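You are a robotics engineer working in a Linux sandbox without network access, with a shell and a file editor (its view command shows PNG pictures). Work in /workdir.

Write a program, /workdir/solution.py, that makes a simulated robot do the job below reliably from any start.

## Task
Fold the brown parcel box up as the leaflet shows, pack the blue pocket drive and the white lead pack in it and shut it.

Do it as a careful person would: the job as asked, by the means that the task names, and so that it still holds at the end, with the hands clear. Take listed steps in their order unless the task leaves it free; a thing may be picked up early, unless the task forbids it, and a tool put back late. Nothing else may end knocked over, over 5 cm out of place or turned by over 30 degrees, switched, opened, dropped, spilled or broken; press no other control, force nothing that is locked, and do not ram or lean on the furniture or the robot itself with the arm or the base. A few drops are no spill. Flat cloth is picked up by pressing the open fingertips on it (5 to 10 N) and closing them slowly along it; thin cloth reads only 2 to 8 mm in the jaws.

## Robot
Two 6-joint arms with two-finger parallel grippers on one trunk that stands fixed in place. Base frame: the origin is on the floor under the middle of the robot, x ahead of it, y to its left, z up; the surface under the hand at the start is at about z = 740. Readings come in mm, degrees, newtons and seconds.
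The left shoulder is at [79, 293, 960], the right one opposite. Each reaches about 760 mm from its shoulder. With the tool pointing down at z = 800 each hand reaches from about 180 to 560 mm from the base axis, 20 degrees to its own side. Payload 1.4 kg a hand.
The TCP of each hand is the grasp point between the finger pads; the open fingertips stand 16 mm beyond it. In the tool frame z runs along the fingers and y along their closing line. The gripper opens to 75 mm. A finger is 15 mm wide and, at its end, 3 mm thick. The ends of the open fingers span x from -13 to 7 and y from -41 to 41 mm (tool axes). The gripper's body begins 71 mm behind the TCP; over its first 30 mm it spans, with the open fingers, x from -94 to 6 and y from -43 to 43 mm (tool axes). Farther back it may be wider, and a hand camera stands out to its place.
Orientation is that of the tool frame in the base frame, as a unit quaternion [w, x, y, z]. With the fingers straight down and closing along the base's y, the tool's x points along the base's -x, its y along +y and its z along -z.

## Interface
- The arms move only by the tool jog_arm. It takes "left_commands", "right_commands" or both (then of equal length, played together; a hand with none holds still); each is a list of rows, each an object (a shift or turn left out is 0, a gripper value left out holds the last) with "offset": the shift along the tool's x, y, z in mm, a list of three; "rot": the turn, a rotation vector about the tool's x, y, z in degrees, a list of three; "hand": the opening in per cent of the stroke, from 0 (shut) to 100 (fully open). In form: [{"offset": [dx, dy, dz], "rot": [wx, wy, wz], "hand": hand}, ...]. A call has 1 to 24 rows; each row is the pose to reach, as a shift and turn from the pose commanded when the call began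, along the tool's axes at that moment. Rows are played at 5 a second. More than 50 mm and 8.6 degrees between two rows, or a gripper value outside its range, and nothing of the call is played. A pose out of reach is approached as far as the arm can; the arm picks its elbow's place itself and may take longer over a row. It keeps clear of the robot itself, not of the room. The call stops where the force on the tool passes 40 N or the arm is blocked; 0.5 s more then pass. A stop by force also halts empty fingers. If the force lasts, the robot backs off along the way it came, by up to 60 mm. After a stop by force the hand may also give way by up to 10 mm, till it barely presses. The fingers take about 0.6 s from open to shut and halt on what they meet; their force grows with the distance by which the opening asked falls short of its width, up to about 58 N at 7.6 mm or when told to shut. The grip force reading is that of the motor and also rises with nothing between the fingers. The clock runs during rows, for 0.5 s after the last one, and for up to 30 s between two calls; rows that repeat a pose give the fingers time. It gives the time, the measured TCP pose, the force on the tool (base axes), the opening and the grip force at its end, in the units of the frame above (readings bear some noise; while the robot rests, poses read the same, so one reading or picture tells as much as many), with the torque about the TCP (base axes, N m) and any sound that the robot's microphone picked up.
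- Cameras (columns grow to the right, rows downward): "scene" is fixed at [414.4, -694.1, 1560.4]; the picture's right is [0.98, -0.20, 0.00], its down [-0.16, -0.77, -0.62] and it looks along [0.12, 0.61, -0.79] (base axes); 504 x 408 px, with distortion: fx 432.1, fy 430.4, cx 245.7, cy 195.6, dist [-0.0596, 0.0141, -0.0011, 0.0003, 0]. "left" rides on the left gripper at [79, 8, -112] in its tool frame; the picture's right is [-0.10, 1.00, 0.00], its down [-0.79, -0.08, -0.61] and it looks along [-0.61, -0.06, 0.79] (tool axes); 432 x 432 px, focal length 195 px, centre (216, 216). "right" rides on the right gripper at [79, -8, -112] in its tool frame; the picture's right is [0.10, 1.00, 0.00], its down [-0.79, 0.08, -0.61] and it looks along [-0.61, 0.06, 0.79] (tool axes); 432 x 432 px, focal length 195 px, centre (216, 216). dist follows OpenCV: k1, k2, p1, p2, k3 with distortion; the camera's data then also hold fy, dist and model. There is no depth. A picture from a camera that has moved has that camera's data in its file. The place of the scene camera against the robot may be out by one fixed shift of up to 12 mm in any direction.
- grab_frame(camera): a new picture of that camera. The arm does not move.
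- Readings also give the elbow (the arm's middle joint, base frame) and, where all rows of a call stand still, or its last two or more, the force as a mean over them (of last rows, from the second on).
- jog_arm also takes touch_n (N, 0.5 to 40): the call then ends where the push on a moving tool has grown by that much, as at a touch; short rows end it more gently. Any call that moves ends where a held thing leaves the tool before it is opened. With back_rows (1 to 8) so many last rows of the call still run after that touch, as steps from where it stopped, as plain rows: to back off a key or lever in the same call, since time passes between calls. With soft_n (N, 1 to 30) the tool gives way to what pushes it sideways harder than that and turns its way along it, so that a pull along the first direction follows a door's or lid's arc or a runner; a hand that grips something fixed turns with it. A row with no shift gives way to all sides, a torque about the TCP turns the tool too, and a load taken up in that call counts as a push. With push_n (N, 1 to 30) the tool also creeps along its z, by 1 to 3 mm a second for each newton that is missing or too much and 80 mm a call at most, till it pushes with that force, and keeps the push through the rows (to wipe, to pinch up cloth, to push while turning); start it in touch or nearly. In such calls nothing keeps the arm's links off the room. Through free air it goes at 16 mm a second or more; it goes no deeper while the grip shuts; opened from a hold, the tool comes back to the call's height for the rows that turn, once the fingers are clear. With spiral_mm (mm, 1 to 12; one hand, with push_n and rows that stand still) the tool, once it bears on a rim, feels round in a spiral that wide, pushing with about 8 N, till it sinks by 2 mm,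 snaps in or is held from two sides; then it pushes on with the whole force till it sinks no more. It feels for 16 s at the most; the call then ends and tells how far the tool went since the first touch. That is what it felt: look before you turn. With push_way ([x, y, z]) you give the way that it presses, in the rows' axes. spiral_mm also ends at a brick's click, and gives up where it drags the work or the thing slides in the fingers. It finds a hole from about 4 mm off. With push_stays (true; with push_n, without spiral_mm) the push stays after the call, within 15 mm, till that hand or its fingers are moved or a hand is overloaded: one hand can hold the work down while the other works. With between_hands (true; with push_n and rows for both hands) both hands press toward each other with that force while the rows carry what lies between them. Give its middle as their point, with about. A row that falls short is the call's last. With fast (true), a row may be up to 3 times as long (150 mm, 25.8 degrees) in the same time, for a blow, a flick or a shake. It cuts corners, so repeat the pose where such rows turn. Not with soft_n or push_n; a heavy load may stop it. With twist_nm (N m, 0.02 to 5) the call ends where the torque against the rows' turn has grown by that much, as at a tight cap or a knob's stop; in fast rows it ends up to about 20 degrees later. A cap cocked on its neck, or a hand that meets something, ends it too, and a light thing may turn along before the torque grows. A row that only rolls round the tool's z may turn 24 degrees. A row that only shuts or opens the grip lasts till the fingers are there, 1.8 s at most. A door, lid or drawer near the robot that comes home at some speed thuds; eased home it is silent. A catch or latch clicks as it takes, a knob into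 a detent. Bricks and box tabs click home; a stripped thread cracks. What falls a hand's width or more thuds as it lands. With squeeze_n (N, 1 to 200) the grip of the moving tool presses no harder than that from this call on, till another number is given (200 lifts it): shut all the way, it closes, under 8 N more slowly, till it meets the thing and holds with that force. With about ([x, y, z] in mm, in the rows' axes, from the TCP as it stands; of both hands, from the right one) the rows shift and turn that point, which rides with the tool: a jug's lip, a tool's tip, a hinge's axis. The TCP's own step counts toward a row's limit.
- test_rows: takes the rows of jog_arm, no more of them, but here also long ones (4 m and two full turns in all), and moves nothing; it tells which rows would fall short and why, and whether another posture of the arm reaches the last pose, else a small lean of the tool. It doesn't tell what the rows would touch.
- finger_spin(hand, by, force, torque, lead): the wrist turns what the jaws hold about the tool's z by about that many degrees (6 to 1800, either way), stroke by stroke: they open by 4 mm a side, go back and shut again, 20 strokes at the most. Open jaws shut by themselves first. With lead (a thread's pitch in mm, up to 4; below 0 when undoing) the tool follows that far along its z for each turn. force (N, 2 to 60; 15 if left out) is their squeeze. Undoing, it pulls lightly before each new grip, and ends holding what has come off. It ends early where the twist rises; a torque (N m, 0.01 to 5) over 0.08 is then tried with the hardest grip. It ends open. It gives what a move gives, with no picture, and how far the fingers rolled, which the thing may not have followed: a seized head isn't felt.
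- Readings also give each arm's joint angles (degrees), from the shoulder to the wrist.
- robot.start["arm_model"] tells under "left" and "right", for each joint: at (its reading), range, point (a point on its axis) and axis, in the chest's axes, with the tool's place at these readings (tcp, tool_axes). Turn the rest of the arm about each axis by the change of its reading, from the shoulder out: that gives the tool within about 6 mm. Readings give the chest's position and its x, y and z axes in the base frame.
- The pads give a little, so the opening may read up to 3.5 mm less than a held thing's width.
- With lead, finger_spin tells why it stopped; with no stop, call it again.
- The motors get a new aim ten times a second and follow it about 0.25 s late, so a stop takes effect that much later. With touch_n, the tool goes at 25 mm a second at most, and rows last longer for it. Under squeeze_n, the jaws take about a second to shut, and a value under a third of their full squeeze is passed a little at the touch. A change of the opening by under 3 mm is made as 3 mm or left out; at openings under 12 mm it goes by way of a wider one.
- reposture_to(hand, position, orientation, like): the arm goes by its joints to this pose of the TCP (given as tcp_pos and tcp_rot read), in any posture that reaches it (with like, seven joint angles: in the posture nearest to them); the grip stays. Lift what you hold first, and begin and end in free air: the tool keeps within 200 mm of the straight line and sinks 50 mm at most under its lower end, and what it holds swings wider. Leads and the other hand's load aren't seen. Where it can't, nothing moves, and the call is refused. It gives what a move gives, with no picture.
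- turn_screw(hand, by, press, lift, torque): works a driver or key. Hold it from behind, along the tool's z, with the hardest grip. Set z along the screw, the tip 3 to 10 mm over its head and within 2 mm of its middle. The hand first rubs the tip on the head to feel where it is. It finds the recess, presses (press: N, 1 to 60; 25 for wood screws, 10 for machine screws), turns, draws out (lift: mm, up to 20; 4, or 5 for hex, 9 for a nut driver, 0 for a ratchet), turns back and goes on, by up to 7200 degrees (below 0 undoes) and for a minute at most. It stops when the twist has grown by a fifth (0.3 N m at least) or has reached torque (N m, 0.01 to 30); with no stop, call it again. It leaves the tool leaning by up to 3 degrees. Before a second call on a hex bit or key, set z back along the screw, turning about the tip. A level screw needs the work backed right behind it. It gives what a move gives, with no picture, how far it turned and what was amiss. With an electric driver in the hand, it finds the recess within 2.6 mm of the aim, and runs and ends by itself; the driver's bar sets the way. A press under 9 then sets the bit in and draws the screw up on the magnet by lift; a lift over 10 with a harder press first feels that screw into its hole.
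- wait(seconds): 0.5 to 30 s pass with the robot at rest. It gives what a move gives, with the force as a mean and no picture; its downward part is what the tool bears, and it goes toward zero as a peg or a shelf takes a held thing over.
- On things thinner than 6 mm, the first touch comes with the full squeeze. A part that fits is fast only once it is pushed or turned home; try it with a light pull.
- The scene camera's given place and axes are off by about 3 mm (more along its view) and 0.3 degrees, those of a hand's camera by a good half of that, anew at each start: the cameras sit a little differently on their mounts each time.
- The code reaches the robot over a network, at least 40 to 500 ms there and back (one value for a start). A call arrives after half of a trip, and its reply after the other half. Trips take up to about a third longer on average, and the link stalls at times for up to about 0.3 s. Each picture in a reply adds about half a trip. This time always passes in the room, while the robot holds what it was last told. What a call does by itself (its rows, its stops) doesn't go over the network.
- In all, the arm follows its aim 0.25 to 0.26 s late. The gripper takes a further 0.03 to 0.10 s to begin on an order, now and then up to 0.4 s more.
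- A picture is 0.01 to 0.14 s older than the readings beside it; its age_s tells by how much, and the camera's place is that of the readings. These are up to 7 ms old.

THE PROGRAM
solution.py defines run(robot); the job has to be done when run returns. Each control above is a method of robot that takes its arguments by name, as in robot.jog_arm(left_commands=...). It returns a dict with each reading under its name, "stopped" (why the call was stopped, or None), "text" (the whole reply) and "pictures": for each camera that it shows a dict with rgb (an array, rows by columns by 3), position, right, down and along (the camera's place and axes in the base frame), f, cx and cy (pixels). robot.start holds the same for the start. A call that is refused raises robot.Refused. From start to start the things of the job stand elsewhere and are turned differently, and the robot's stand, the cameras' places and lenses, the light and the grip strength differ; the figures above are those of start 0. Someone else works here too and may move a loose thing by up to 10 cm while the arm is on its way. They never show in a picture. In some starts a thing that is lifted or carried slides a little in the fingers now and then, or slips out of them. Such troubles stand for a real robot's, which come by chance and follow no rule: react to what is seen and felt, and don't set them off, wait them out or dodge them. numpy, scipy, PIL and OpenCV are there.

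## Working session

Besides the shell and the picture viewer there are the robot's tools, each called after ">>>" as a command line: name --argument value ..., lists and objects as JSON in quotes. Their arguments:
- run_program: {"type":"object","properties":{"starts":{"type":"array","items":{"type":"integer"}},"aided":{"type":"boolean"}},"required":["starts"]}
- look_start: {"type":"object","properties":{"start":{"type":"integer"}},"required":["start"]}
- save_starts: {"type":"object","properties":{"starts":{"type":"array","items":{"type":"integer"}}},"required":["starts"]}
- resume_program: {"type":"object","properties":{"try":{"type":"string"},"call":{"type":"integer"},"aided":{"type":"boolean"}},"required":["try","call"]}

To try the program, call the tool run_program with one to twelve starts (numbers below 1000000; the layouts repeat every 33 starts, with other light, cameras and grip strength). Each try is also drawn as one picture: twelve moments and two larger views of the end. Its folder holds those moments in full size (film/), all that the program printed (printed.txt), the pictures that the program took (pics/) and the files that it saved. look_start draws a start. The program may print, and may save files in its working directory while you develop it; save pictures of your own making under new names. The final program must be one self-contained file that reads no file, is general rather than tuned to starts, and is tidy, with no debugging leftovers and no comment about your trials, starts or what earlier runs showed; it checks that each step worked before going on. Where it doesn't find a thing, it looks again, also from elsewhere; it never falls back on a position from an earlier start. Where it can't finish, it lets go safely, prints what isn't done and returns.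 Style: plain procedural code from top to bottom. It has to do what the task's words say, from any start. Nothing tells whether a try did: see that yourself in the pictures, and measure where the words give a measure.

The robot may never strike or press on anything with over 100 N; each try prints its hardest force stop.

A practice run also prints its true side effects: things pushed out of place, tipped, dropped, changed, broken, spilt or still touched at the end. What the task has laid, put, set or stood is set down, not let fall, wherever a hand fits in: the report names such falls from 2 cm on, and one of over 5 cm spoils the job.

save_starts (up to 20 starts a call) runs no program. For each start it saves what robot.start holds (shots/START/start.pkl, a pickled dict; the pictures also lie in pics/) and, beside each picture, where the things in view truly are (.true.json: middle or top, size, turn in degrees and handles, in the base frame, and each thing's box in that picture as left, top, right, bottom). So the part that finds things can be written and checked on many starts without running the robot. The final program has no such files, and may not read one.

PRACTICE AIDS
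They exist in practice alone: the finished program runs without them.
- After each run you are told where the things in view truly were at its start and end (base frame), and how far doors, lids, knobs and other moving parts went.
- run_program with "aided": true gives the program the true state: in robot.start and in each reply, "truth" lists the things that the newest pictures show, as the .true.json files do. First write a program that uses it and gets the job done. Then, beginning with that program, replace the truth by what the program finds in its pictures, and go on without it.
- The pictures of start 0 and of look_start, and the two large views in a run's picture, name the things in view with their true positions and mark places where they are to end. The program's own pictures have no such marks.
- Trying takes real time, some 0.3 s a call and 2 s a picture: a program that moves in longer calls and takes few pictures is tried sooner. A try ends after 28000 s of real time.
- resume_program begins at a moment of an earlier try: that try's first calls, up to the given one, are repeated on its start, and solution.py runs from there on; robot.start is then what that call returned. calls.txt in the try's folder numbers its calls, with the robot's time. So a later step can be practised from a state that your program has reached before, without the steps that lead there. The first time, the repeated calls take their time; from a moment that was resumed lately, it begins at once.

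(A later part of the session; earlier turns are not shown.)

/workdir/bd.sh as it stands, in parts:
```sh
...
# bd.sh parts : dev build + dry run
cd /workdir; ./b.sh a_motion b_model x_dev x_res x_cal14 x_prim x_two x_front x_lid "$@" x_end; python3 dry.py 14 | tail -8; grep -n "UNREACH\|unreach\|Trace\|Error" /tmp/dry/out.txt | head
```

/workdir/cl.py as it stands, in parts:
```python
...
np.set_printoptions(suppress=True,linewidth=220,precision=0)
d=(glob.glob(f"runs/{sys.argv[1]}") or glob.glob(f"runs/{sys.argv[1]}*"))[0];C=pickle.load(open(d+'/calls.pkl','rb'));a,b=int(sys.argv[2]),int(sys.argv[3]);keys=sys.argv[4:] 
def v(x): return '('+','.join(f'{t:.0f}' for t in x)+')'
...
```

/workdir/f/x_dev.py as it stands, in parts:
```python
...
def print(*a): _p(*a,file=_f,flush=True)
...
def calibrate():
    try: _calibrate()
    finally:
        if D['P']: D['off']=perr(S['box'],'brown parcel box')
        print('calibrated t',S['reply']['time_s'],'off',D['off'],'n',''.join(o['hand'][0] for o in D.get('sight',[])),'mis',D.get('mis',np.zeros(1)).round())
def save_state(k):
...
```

```bash
cd /workdir; cat > so.py <<'E'
# so.py RUNPREFIX [from-call]: compact out.txt
import sys,glob,re
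for d in sorted(glob.glob(f'runs/{sys.argv[1]}*')):
    print('##',d[5:]);out=[]
    for l in open(d+'/out.txt'):
        l=l.rstrip();m=re.match(r'(\d+) t(\d+) look \[(.*?)\] err \[(.*?)\] ?(.*)',l)
        if l.startswith('calibrated') or l.startswith('real') or l.startswith('== 0'): 
            if l.startswith('real'): out.append(l)
            continue
        if m:
            e=max(abs(float(x)) for x in m[4].split());p=','.join(m[3].split())
            out.append(f"{m[1]}[{p}]{'E%.0f'%e if e>2.5 else ''} {m[5]}".rstrip()+';')
        else:
            l=re.sub(r"the force on the tool passed its limit at 40 N.*?measured one","40N",l);l=l.replace("; the commanded pose is now the measured one","").replace("'","")
            out.append('\n'+l[:210]+'\n')
    print(re.sub(r'\n\s*\n','\n',' '.join(out)).strip())
E
python3 so.py 056
```

```text
## 056_start0
== 1 clear_the_table call 49 t 102.9
== 2 exp call 49 t 102.9
VAR flap {inset: 10, tilt: -5, squeeze: 20, rows: 6, lead: 4}
 51[527,-119,167] fl=-2(0); 58[413,-93,163]; 66[417,-89,163] fl=-0(1); 
VAR wing+ {inset: 16, tilt: -5, squeeze: 14, rows: 6, lead: 4}
 68[416,-87,163] w+=-1(0); 76[417,-87,163] w+=7(8); 
VAR wing- {inset: 10, tilt: -7, squeeze: 14, rows: 6, lead: 4}
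 78[417,-86,163] w-=-1(0); 86[414,-82,160] w-=-0(0); 
VAR side+ {inset: 10, tilt: -5, squeeze: 14, rows: 6, lead: 4}
 88[413,-80,160] s+=-2(0); 96[409,-78,161] s+=-2(0); 
VAR side- {inset: 10, tilt: -3, squeeze: 14, rows: 8, lead: 4}
 98[408,-77,161] s-=-0(0); 107[400,-84,160]; 115[400,-85,160] s-=19(18); 117[400,-85,160] s-=19(18); 125[391,-83,160] s-=41(35); 133[394,-83,160] s-=69(67) fe-=8(-0) be-=0(-0); 143[387,-80,161] s-=79(77) fe-=-1(-0) be-=1(-0); 153[381,-79,161] s-=83(82) fe-=-1(0) be-=1(0); 163[376,-77,161] s-=85(83) fe-=-1(-0) be-=-0(-1); 173[369,-75,162] s-=86(84) fe-=-2(-1) be-=-0(-1); 175[368,-74,162] s+=-2(0); 183[363,-73,162] s+=-2(0); 191[364,-74,163] s+=12(16); 199[373,-77,162] s+=24(31); 207[367,-76,163] s+=53(50); 215[363,-74,163] s+=72(70) fe+=-1(-0) be+=-0(-0); 225[367,-75,164] s+=81(80) fe+=-2(-0) be+=-1(-0); 
END t 442.9 s+:80 s-:83 w+:8 {brown: array([368., -73., 164.,   1.,   0.]), blue : array([ 673.,   95., -155.,    8.,    0.]), white: array([ 490.,  202., -130.,   10.,    0.]), leafl: array([ 818., -200.,  -81
 real 512
## 056_start14
== 1 clear_the_table call 49 t 118.3
== 2 exp call 49 t 118.3
VAR flap {inset: 10, tilt: -3, squeeze: 14, rows: 8, lead: 4}
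 51[453,-99,190] fl=-2(0); 59[452,-95,190] fl=22(22); 
VAR wing+ {inset: 10, tilt: -5, squeeze: 20, rows: 6, lead: 4}
 61[453,-97,190] w+=-1(0); 69[458,-100,186] w+=16(17); 
VAR wing- {inset: 16, tilt: -5, squeeze: 14, rows: 6, lead: 4}
 71[458,-100,186] w-=-0(0); 78[401,-86,187]; 86[394,-88,187] w-=11(11); 
VAR side+ {inset: 10, tilt: -7, squeeze: 14, rows: 6, lead: 4}
 88[394,-88,187] s+=-0(0); 96[396,-87,187] s+=-1(0); 
VAR side- {inset: 10, tilt: -5, squeeze: 14, rows: 6, lead: 4}
 98[396,-86,187] s-=-1(0); 108[391,-88,185] s-=7(8); 110[391,-86,186] s-=7(8); 118[382,-89,186] s-=26(24); 126[383,-89,187] s-=45(43); 134[384,-88,187] s-=71(70) fe-=1(-1) be-=-1(-1); 144[381,-88,187] s-=80(79) fe-=-1(-0) be-=0(-0); 154[377,-90,187] s-=84(83) fe-=-2(-1) be-=-1(-1); 164[373,-91,187] s-=85(84) fe-=-2(-3) be-=-3(-4); 166[374,-91,187] s+=-1(0); 174[371,-91,187] s+=15(15); 182[377,-93,187] s+=29(29); 190[371,-95,188] s+=53(52); 198[366,-97,188] s+=70(69) fe+=-1(-0) be+=-0(0); 208[370,-99,188] s+=80(79) fe+=-1(-1) be+=-1(-1); 218[373,-100,188] s+=84(83) fe+=-1(-1) be+=-1(-1); 
END t 474.9 be-:-4 fl22 fe-:-3 s+:83 s-:83 w+:17 w-:11 {brown: array([ 378.,  -98., -172.,    1.,    0.]), blue : array([451., 251.,  68.,   8.,   0.]), white: array([299., 215., -19.,  10.,   0.]), leafl: arra
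 real 548
## 056_start2
== 1 clear_the_table call 49 t 117.9
== 2 exp call 49 t 117.9
VAR flap {inset: 10, tilt: -7, squeeze: 14, rows: 6, lead: 4}
 51[337,-24,191] fl=-1(0); 59[336,-23,191] fl=16(16); 
VAR wing+ {inset: 10, tilt: -5, squeeze: 14, rows: 6, lead: 4}
 61[336,-22,191] w+=-1(0); 69[336,-22,191] w+=9(9); 
VAR wing- {inset: 10, tilt: -3, squeeze: 14, rows: 8, lead: 4}
 71[337,-22,191] w-=-1(0); 79[334,-21,191] w-=22(21); 
VAR side+ {inset: 10, tilt: -5, squeeze: 20, rows: 6, lead: 4}
 81[334,-22,191] s+=-1(0); 
  !! 82 [travel:606, go_to:610] ["right hand out of reach, approached as far as the arm can: row 6 (row 6: the arm would meet the robots body; short by 5.0 mm and 1.0 degrees)"]
  !! 83 [travel:606, go_to:610] ["right hand out of reach, approached as far as the arm can: row 1 (row 1: the arm would meet the robots body; short by 5.0 mm and 1.0 degrees)"]
  !! 84 [act:1122, fold_alone:1127] ["right hand out of reach, approached as far as the arm can: row 2 (row 2: the arm would meet the robots body; short by 20.0 mm and 0.0 degrees)"]
Folding the side+: a pose was out of reach.
 87[333,-21,191] s+=-1(0); 
VAR side- {inset: 16, tilt: -5, squeeze: 14, rows: 6, lead: 4}
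 89[333,-21,191] s-=-1(0); 99[331,-23,190] s-=11(12); 101[330,-22,190] s-=11(12); 109[316,-27,191] s-=32(29); 117[310,-28,191] s-=64(62); 
  !! 121 [act:1124, fold_alone:1127] [stopped in row 2 (right hand): 40N]
Folding the side-: stopped in row 2 (right hand): 40N.
 124[289,-34,191] s-=63(62) fe-=-1(0) be-=1(0); 134[280,-37,192] s-=78(77) fe-=-3(-1) be-=-1(-1); 144[269,-43,193] s-=83(82) fe-=-1(-0) be-=0(-0); 154[257,-49,194] s-=84(83) fe-=-1(-0) be-=0(-0); 156[255,-48,194] s+=-1(0); 164[387,-85,179]; 172[384,-84,179] s+=6(6); 180[369,-94,174]; 188[372,-94,174] s+=10(11); 196[379,-95,173] s+=10(11); 204[387,-97,172] s+=20(20); 212[394,-99,171] s+=26(26); 220[363,-95,173]; 228[372,-98,172] s+=33(32); 
END t 485.6 fl16 s+:32 s-:82 w+:9 w-:21 {brown: array([364., -99., 172.,   1.,   0.]), blue : array([448., 198., -48.,   8.,   0.]), white: array([317., 272., 179.,  10.,   0.]), leafl: array([ 661., -233., -10
 real 551
```

```bash
cd /workdir; ls; wc -l f/*.py
```

```text
__pycache__
b.sh
bd.sh
cal.pkl
cal1.py
cal2.py
cal3.py
cal4.py
chk.py
cl.py
col.py
dry.py
ed.py
f
geo.py
kin.py
last.sh
leaf.py
lib.py
lst.py
mk.py
mock.py
mont.py
o.sh
o2.sh
ov.py
p
pics
res.py
rs.sh
runs
shape.py
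shots
so.py
solution.py
start0
t1.py
t2.py
t3.py
t4.py
t5.py
t6.py
tmpl.py
top.py
top2.py
tr.py
txt.py
v
vw.py
z1.py
z2.py
  223 f/a_geometry.py
  104 f/b_things.py
  198 f/c_vision.py
  140 f/d_motion.py
  210 f/e_look.py
  149 f/f_place.py
  424 f/g_fold.py
  182 f/h_items.py
   77 f/x_dev.py
   12 f/x_e1.py
   58 f/z_run.py
 1777 total
```

```bash
cd /workdir; cat f/a_geometry.py f/b_things.py
```

```text
"""Folds a parcel box from its flat blank, packs the drive and the lead pack in it and shuts it."""
import re

import cv2
import numpy as np
from scipy.optimize import least_squares
from scipy.spatial.transform import Rotation

X, Y, Z = np.eye(3)
NONE = np.zeros(3)
HANDS = ('left', 'right')
SIDE = {'left': 1.0, 'right': -1.0}
TABLE = 740.0
TIP = 16.0
OPEN = 75.0

# What is known during a run: the robot, its last reply, the commanded poses, the fitted arms, the things.
S = {}


class Failed(Exception):
    """A step that did not work."""


# ---------------------------------------------------------------- geometry

def sin(degrees):
    return np.sin(np.radians(degrees))


def cos(degrees):
    return np.cos(np.radians(degrees))


def bearing(y, x):
    return np.degrees(np.arctan2(y, x))


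def wrapped(degrees):
    return (degrees + 180) % 360 - 180


def dot(a, b):
    return (a * b).sum(-1)


def unit(v):
    return np.asarray(v, float) / (np.linalg.norm(v, axis=-1, keepdims=True) + 1e-12)


def turn(axis, degrees=1.0):
    return cv2.Rodrigues(np.radians(degrees) * np.asarray(axis, float))[0]


def turn_vector(R):
    return np.degrees(Rotation.from_matrix(R).as_rotvec())


def frame(p=NONE, R=np.eye(3)):
    T = np.eye(4)
    T[:3, :3], T[:3, 3] = R, p
    return T


def inv(T):
    return frame(-T[:3, :3].T @ T[:3, 3], T[:3, :3].T)


def at(T, points):
    return np.asarray(points, float) @ T[:3, :3].T + T[:3, 3]


def blend(A, B, t):
    R = A[:3, :3] @ turn(turn_vector(A[:3, :3].T @ B[:3, :3]), t)
    return frame(A[:3, 3] + t * (B[:3, 3] - A[:3, 3]), R)


def apart(A, B):
    return np.linalg.norm(A[:3, 3] - B[:3, 3]), np.linalg.norm(turn_vector(A[:3, :3].T @ B[:3, :3]))


def on_table(places, flip=1.0):
    """Frames on the table for places (x, y, heading); a flip of -1 mirrors the frame's x."""
    x, y, heading = np.moveaxis(np.asarray(places, float), -1, 0)
    T = np.tile(np.eye(4), x.shape + (1, 1))
    T[..., 0, 0], T[..., 1, 0] = flip * cos(heading), flip * sin(heading)
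    T[..., 0, 1], T[..., 1, 1] = -sin(heading), cos(heading)
    T[..., 0, 3], T[..., 1, 3], T[..., 2, 3] = x, y, TABLE
    return T


def lattice(*ranges):
    return np.stack(np.meshgrid(*ranges, indexing='ij'), -1).reshape(-1, len(ranges)).astype(float)


def around(reach, step):
    return np.arange(-int(reach / step), int(reach / step) + 1) * float(step)


def tool_axes(camera_side, lean=0.0):
    """Axes of a tool that points down, its camera to that side and its top leaning the same way."""
    x = unit(camera_side)
    return turn(np.cross(Z, x), lean) @ np.column_stack([x, np.cross(-Z, x), -Z])


def touch(point, R, gap=0.0, push=NONE, way=X, across=-3.0, jaws=None):
    """A waypoint: of jaws open by gap, the fingertip that lies that way is at the point and pushes so there."""
    point = np.asarray(point, float)
    pose = frame(point - R @ (across, np.sign(R[:, 1] @ way) * gap / 2, TIP), R)
    return dict(pose=pose, jaws=gap if jaws is None else jaws, push=np.asarray(push, float), point=point)


def moved(T, waypoint):
    """The waypoint carried along by T; a mirroring T swaps the fingers."""
    pose = T @ waypoint['pose'] @ np.diag([1, np.sign(np.linalg.det(T)), 1, 1])
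    return dict(waypoint, pose=pose, push=T[:3, :3] @ waypoint['push'], point=at(T, waypoint['point']))


def beside(waypoint, shift, jaws=None):
    """The waypoint shifted, with no push."""
    return dict(moved(frame(shift), waypoint), push=NONE, jaws=waypoint['jaws'] if jaws is None else jaws)


# ---------------------------------------------------------------- the arms

UPPER, FORE, WRIST, FORE_BEND = 264.0, 252.2, 74.0, 103.77
WRIST_IN_TOOL = np.array([-44.0, 0.0, -166.3])
LOW = np.array([-140.0, -88.0, 16.0, -88.0, -88.0, -118.0])
HIGH = np.array([140.0, 118.0, 175.0, 88.0, 88.0, 118.0])
LONGEST, STAND = 514.0, 150.0
TOOL_CORNERS = np.array([(105, 0, -112), (-94, 45, -85), (-94, -45, -85), (0, 70, -60), (0, -70, -60)])

# What is fitted for each arm: joint offsets, shift and tilt of its mount, turn and shift of its camera.
ARM_MEAN = np.array([0, 0.5, 0, 0, 0, 0] + [0, 0, -2] + [0, -1.0] + [0, 0, 0] + [0, 0, 0], float)
ARM_SPREAD = np.array([1.5, 1, 1, 3, 3, 3] + [10, 6, 4] + [0.3, 0.4] + [0.2] * 3 + [1.5] * 3, float)

# Degrees for each N m: what a joint bends unread, and what its motor yields; then its play in degrees.
SAG = np.array([0.03, 0.03, 0.06, 0.2, 0.38, 0.12])
GIVE = np.array([0.22, 0.19, 0.28, 4.4, 4.8, 4.6])
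PLAY = np.array([0.0, 0.0, 0.0, 0.1, 0.12, 0.2])


def arm_base(hand):
    return np.array([60.0, 300.0 * SIDE[hand], 960.0])


def chain(hand, q):
    """Points and axes of the six joints, and the tool's pose."""
    out, across, _ = turn(Z, q[0]).T
    rise = np.array([90 - q[1], FORE_BEND - q[1] - q[2], 90 - q[1] - q[2] - q[3]])
    links = np.outer(cos(rise), out) + np.outer(sin(rise), Z)
    shoulder = arm_base(hand) + 20 * out
    elbow = shoulder + UPPER * links[0]
    knuckle = elbow + FORE * links[1]
    wrist = knuckle + WRIST * links[2]
    hinge = sin(rise[2]) * out - cos(rise[2]) * Z
    R = np.column_stack([hinge, across, links[2]]) @ turn(X, q[4]) @ turn(Z, q[5])
    points = np.array([arm_base(hand), shoulder, elbow, knuckle, wrist, wrist])
    return points, np.array([Z, across, across, across, hinge, R[:, 2]]), frame(wrist - R @ WRIST_IN_TOOL, R)


def joints_for(hand, T):
    """Joint angles for tool poses, and by how many mm the arm could stretch farther."""
    R = T[..., :3, :3]
    wrist = R @ WRIST_IN_TOOL + T[..., :3, 3] - arm_base(hand)
    out = unit(wrist * (1, 1, 0))
    across = np.cross(Z, out)
    lean = np.clip(dot(R[..., 2], across), -0.9999, 0.9999)
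    link = unit(R[..., 2] - lean[..., None] * across)
    hinge = np.cross(across, link)
    knuckle = wrist - WRIST * link
    r, h = dot(knuckle, out) - 20, knuckle[..., 2]
    d = np.clip(np.hypot(r, h), 20, UPPER + FORE - 0.01)
    q1 = 90 - bearing(h, r) - np.degrees(np.arccos((UPPER**2 + d**2 - FORE**2) / (2 * UPPER * d)))
    q2 = np.degrees(np.arccos((d**2 - UPPER**2 - FORE**2) / (2 * UPPER * FORE))) + FORE_BEND - 90
    pitch = wrapped(bearing(link[..., 2], dot(link, out)) + 90) - 90
    q = np.stack([bearing(out[..., 1], out[..., 0]), q1, q2, 90 - q1 - q2 - pitch, -np.degrees(np.arcsin(lean)),
                  bearing(-dot(R[..., 1], hinge), dot(R[..., 0], hinge))], -1)
    return q, LONGEST - np.hypot(r, h)


def joint_errors(hand, q, fit):
    """True minus read joint angles: offsets, and sag and play under the arm's weight."""
    points, axes, T = chain(hand, q)
    centres = np.array([points[0], (points[1] + points[2]) / 2, (points[2] + points[3]) / 2,
                        (points[3] + points[4]) / 2, at(T, (-44, 0, -150)), at(T, (-35, 0, -85))])
    weights = np.triu(np.tile([0.0, 14.7, 9.8, 4.9, 3.9, 6.9], (6, 1)))
    lever = (weights @ centres - weights.sum(1)[:, None] * points) / 1000
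    torque = lever[:, 0] * axes[:, 1] - lever[:, 1] * axes[:, 0]
    return fit[:6] + SAG * torque + PLAY * np.tanh(torque / 0.05)


def mount(hand, fit):
    return frame(arm_base(hand) + fit[6:9], turn((*fit[9:11], 0))) @ frame(-arm_base(hand))


def true_pose(hand, read, fit):
    q = joints_for(hand, read)[0]
    return mount(hand, fit) @ chain(hand, q + joint_errors(hand, q, fit))[2]


def command_for(hand, waypoint):
    """The pose to command so that the soft arm truly stands at the waypoint and pushes as it says."""
    fit = S['fit'][hand]
    back = inv(mount(hand, fit))
    q = joints_for(hand, back @ waypoint['pose'])[0]
    points, axes, _ = chain(hand, q)
    torque = dot(np.cross(at(back, waypoint['point']) - points, waypoint['push']), axes) / 1000
    return chain(hand, np.clip(q - joint_errors(hand, q, fit) + GIVE * torque, LOW, HIGH))[2]


def reach_margin(hand, T):
    """How far true tool poses are from the arm's limits and the robot's stand, in degrees or steps of 3 mm."""
    fit = S['fit'][hand]
    q, stretch = joints_for(hand, inv(mount(hand, fit)) @ T)
    q = q - fit[:6]
    nearest = (T[..., 0, :3] @ TOOL_CORNERS.T).min(-1) + T[..., 0, 3]
    return np.minimum(np.minimum(q - LOW, HIGH - q).min(-1), np.minimum(stretch, nearest - STAND) / 3)


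def read_pose(reply, hand):
    w, x, y, z = reply[hand + '_tcp_rot']
    return frame(reply[hand + '_tcp_pos'], Rotation.from_quat([x, y, z, w]).as_matrix())
# ---------------------------------------------------------------- the things

# The blank in its own frame: x across, y from the front wall to the lid, z up from the table.
CARD, HALF_X, HALF_Y, WALL, EAR_Y = 3.0, 84.0, 81.6, 49.0, 78.3
STRIP, INNER, LID, FLAP, WING_X, WING = 6.7, 46.7, 152.9, 40.0, 79.4, 40.6
MARK = {1: '+', -1: '-'}


def both_halves(half):
    return half + [(-x, y) for x, y in half[::-1]]


def blank_panels():
    """name: (parent, point on the crease, crease axis, outline), parents first."""
    panels = {
        'base': (None, None, None, both_halves([(84, -81.6), (84, 81.6)])),
        'front': ('base', (0, -81.6), -X, both_halves([(84, -130.6), (84, -81.6)])),
        'top': ('front', (0, -130.6), -X, both_halves([(81, -137.3), (81, -130.6)])),
        'inner': ('top', (0, -137.3), -X, both_halves([(28.3, -184), (31.3, -187), (60.8, -187), (63.8, -184),
                                                       (78.1, -184), (81, -137.3)])),
        'back': ('base', (0, 81.6), X, both_halves([(84, 81.6), (84, 130.6)])),
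        'lid': ('back', (0, 130.6), X, both_halves([(79.4, 130.6), (79.4, 283.5)])),
        'flap': ('lid', (0, 283.5), X, both_halves([(75, 283.5), (62, 323.5)])),
    }
    for s, mark in MARK.items():
        shapes = {
            'side': ('base', (84, 0), -s * Y, [(84, -78.3), (133, -78.3), (133, 78.3), (84, 78.3)]),
            'front ear': ('side' + mark, (0, -78.3), -X, [(87.4, -137.8), (120.5, -137.8), (131.1, -119.8),
                                                          (131.1, -78.3), (87.4, -78.3)]),
            'back ear': ('side' + mark, (0, 78.3), X, [(87.4, 78.3), (131.1, 78.3), (131.1, 115.3), (120.8, 134.5),
                                                       (87.4, 134.5)]),
            'wing': ('lid', (79.4, 0), -s * Y, [(79.4, 137), (92, 141.6), (103.3, 152.7), (120, 179.5), (120, 261),
                                                (79.4, 277)]),
        }
        for name, (parent, point, axis, outline) in shapes.items():
            panels[name + mark] = (parent, (s * point[0], point[1]), axis, [(s * x, y) for x, y in outline[::s]])
    return panels


def new_thing(name, colour, thick, panels, holes=()):
    """A thing made of flat panels, with points along their edges and a chart of them at 2 pixels a mm."""
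    owner, points, normals = [], [], []
    chart = np.full((1400, 1400), 255, np.uint8)
    outlines = [(k, k, panel[3]) for k, panel in enumerate(panels.values())] + [(0, 255, hole) for hole in holes]
    for k, ink, outline in outlines:
        corners = np.array([(x, y, 0.0) for x, y in outline])
        cv2.fillPoly(chart, [np.round(corners[:, :2] * 2 + 700).astype(np.int32)], ink)
        for a, b in zip(corners, np.roll(corners, -1, 0)):
            n = int(np.linalg.norm(b - a) / 4 + 0.3)
            owner += [k] * n
            points += [a + (b - a) * (i + 0.5) / n for i in range(n)]
            normals += [np.cross(unit(b - a), Z)] * n
    return dict(name=name, colour=colour, thick=thick, panels=panels, chart=chart, owner=np.array(owner),
                points=np.array(points), normals=np.array(normals), place=None, flip=1.0, floor=0.0,
                angles={part: 0.0 for part in list(panels)[1:]})


def new_box():
    slots = [[(s * x, y) for x, y in [(28.4, -78.2), (28.4, -72.5), (63.6, -72.5), (63.6, -78.2)][::s]] for s in MARK]
    return new_thing('box', 'card', CARD, blank_panels(), slots)


def new_item(name, colour, length, width, height):
    outline = both_halves([(width / 2, -length / 2), (width / 2, length / 2)])
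    return dict(new_thing(name, colour, height, {'body': (None, None, None, outline)}), half=np.array([width, length]) / 2)


def pose_of(thing):
    return on_table(thing['place'], thing['flip'])


def panel_frames(thing, angles):
    """The frames of the panels' mid-planes in the thing's frame, for crease angles in degrees (0 is flat)."""
    frames = {}
    for name, (parent, point, axis, _) in thing['panels'].items():
        if parent is None:
            frames[name] = frame(Z * (thing['floor'] + thing['thick'] / 2))
        else:
            R, p = turn(axis, angles[name]), np.array([*point, 0.0])
            frames[name] = frames[parent] @ frame(p - R @ p, R)
    return np.array(list(frames.values()))


def placed(frames, owner, points):
    return dot(frames[owner, :3, :3], points[:, None]) + frames[owner, :3, 3]


def points_of(thing):
    """Points all over the thing as it is folded now, in its own frame."""
    points = placed(panel_frames(thing, thing['angles']), thing['owner'], thing['points'])
    return np.vstack([points[::5]] + [points[thing['owner'] == k].mean(0) for k in range(len(thing['panels']))])


def cast(thing, frames, eye, rays, panels):
    """Depth and number of the first face of these panels that each ray meets; -1 where it meets none."""
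    depth, face = np.full(len(rays), np.inf), np.full(len(rays), -1)
    for k in panels:
        start, way = at(inv(frames[k]), eye), rays @ frames[k, :3, :3]
        for level in (-thing['thick'] / 2, thing['thick'] / 2):
            t = (level - start[2]) / (way[:, 2] + 1e-9)
            cell = np.clip((start[:2] + t[:, None] * way[:, :2]) * 2 + 700.5, 0, 1399).astype(int)
            met = (t > 0) & (t < depth) & (thing['chart'][cell[:, 1], cell[:, 0]] == k)
            depth[met], face[met] = t[met], k
    return depth, face
```

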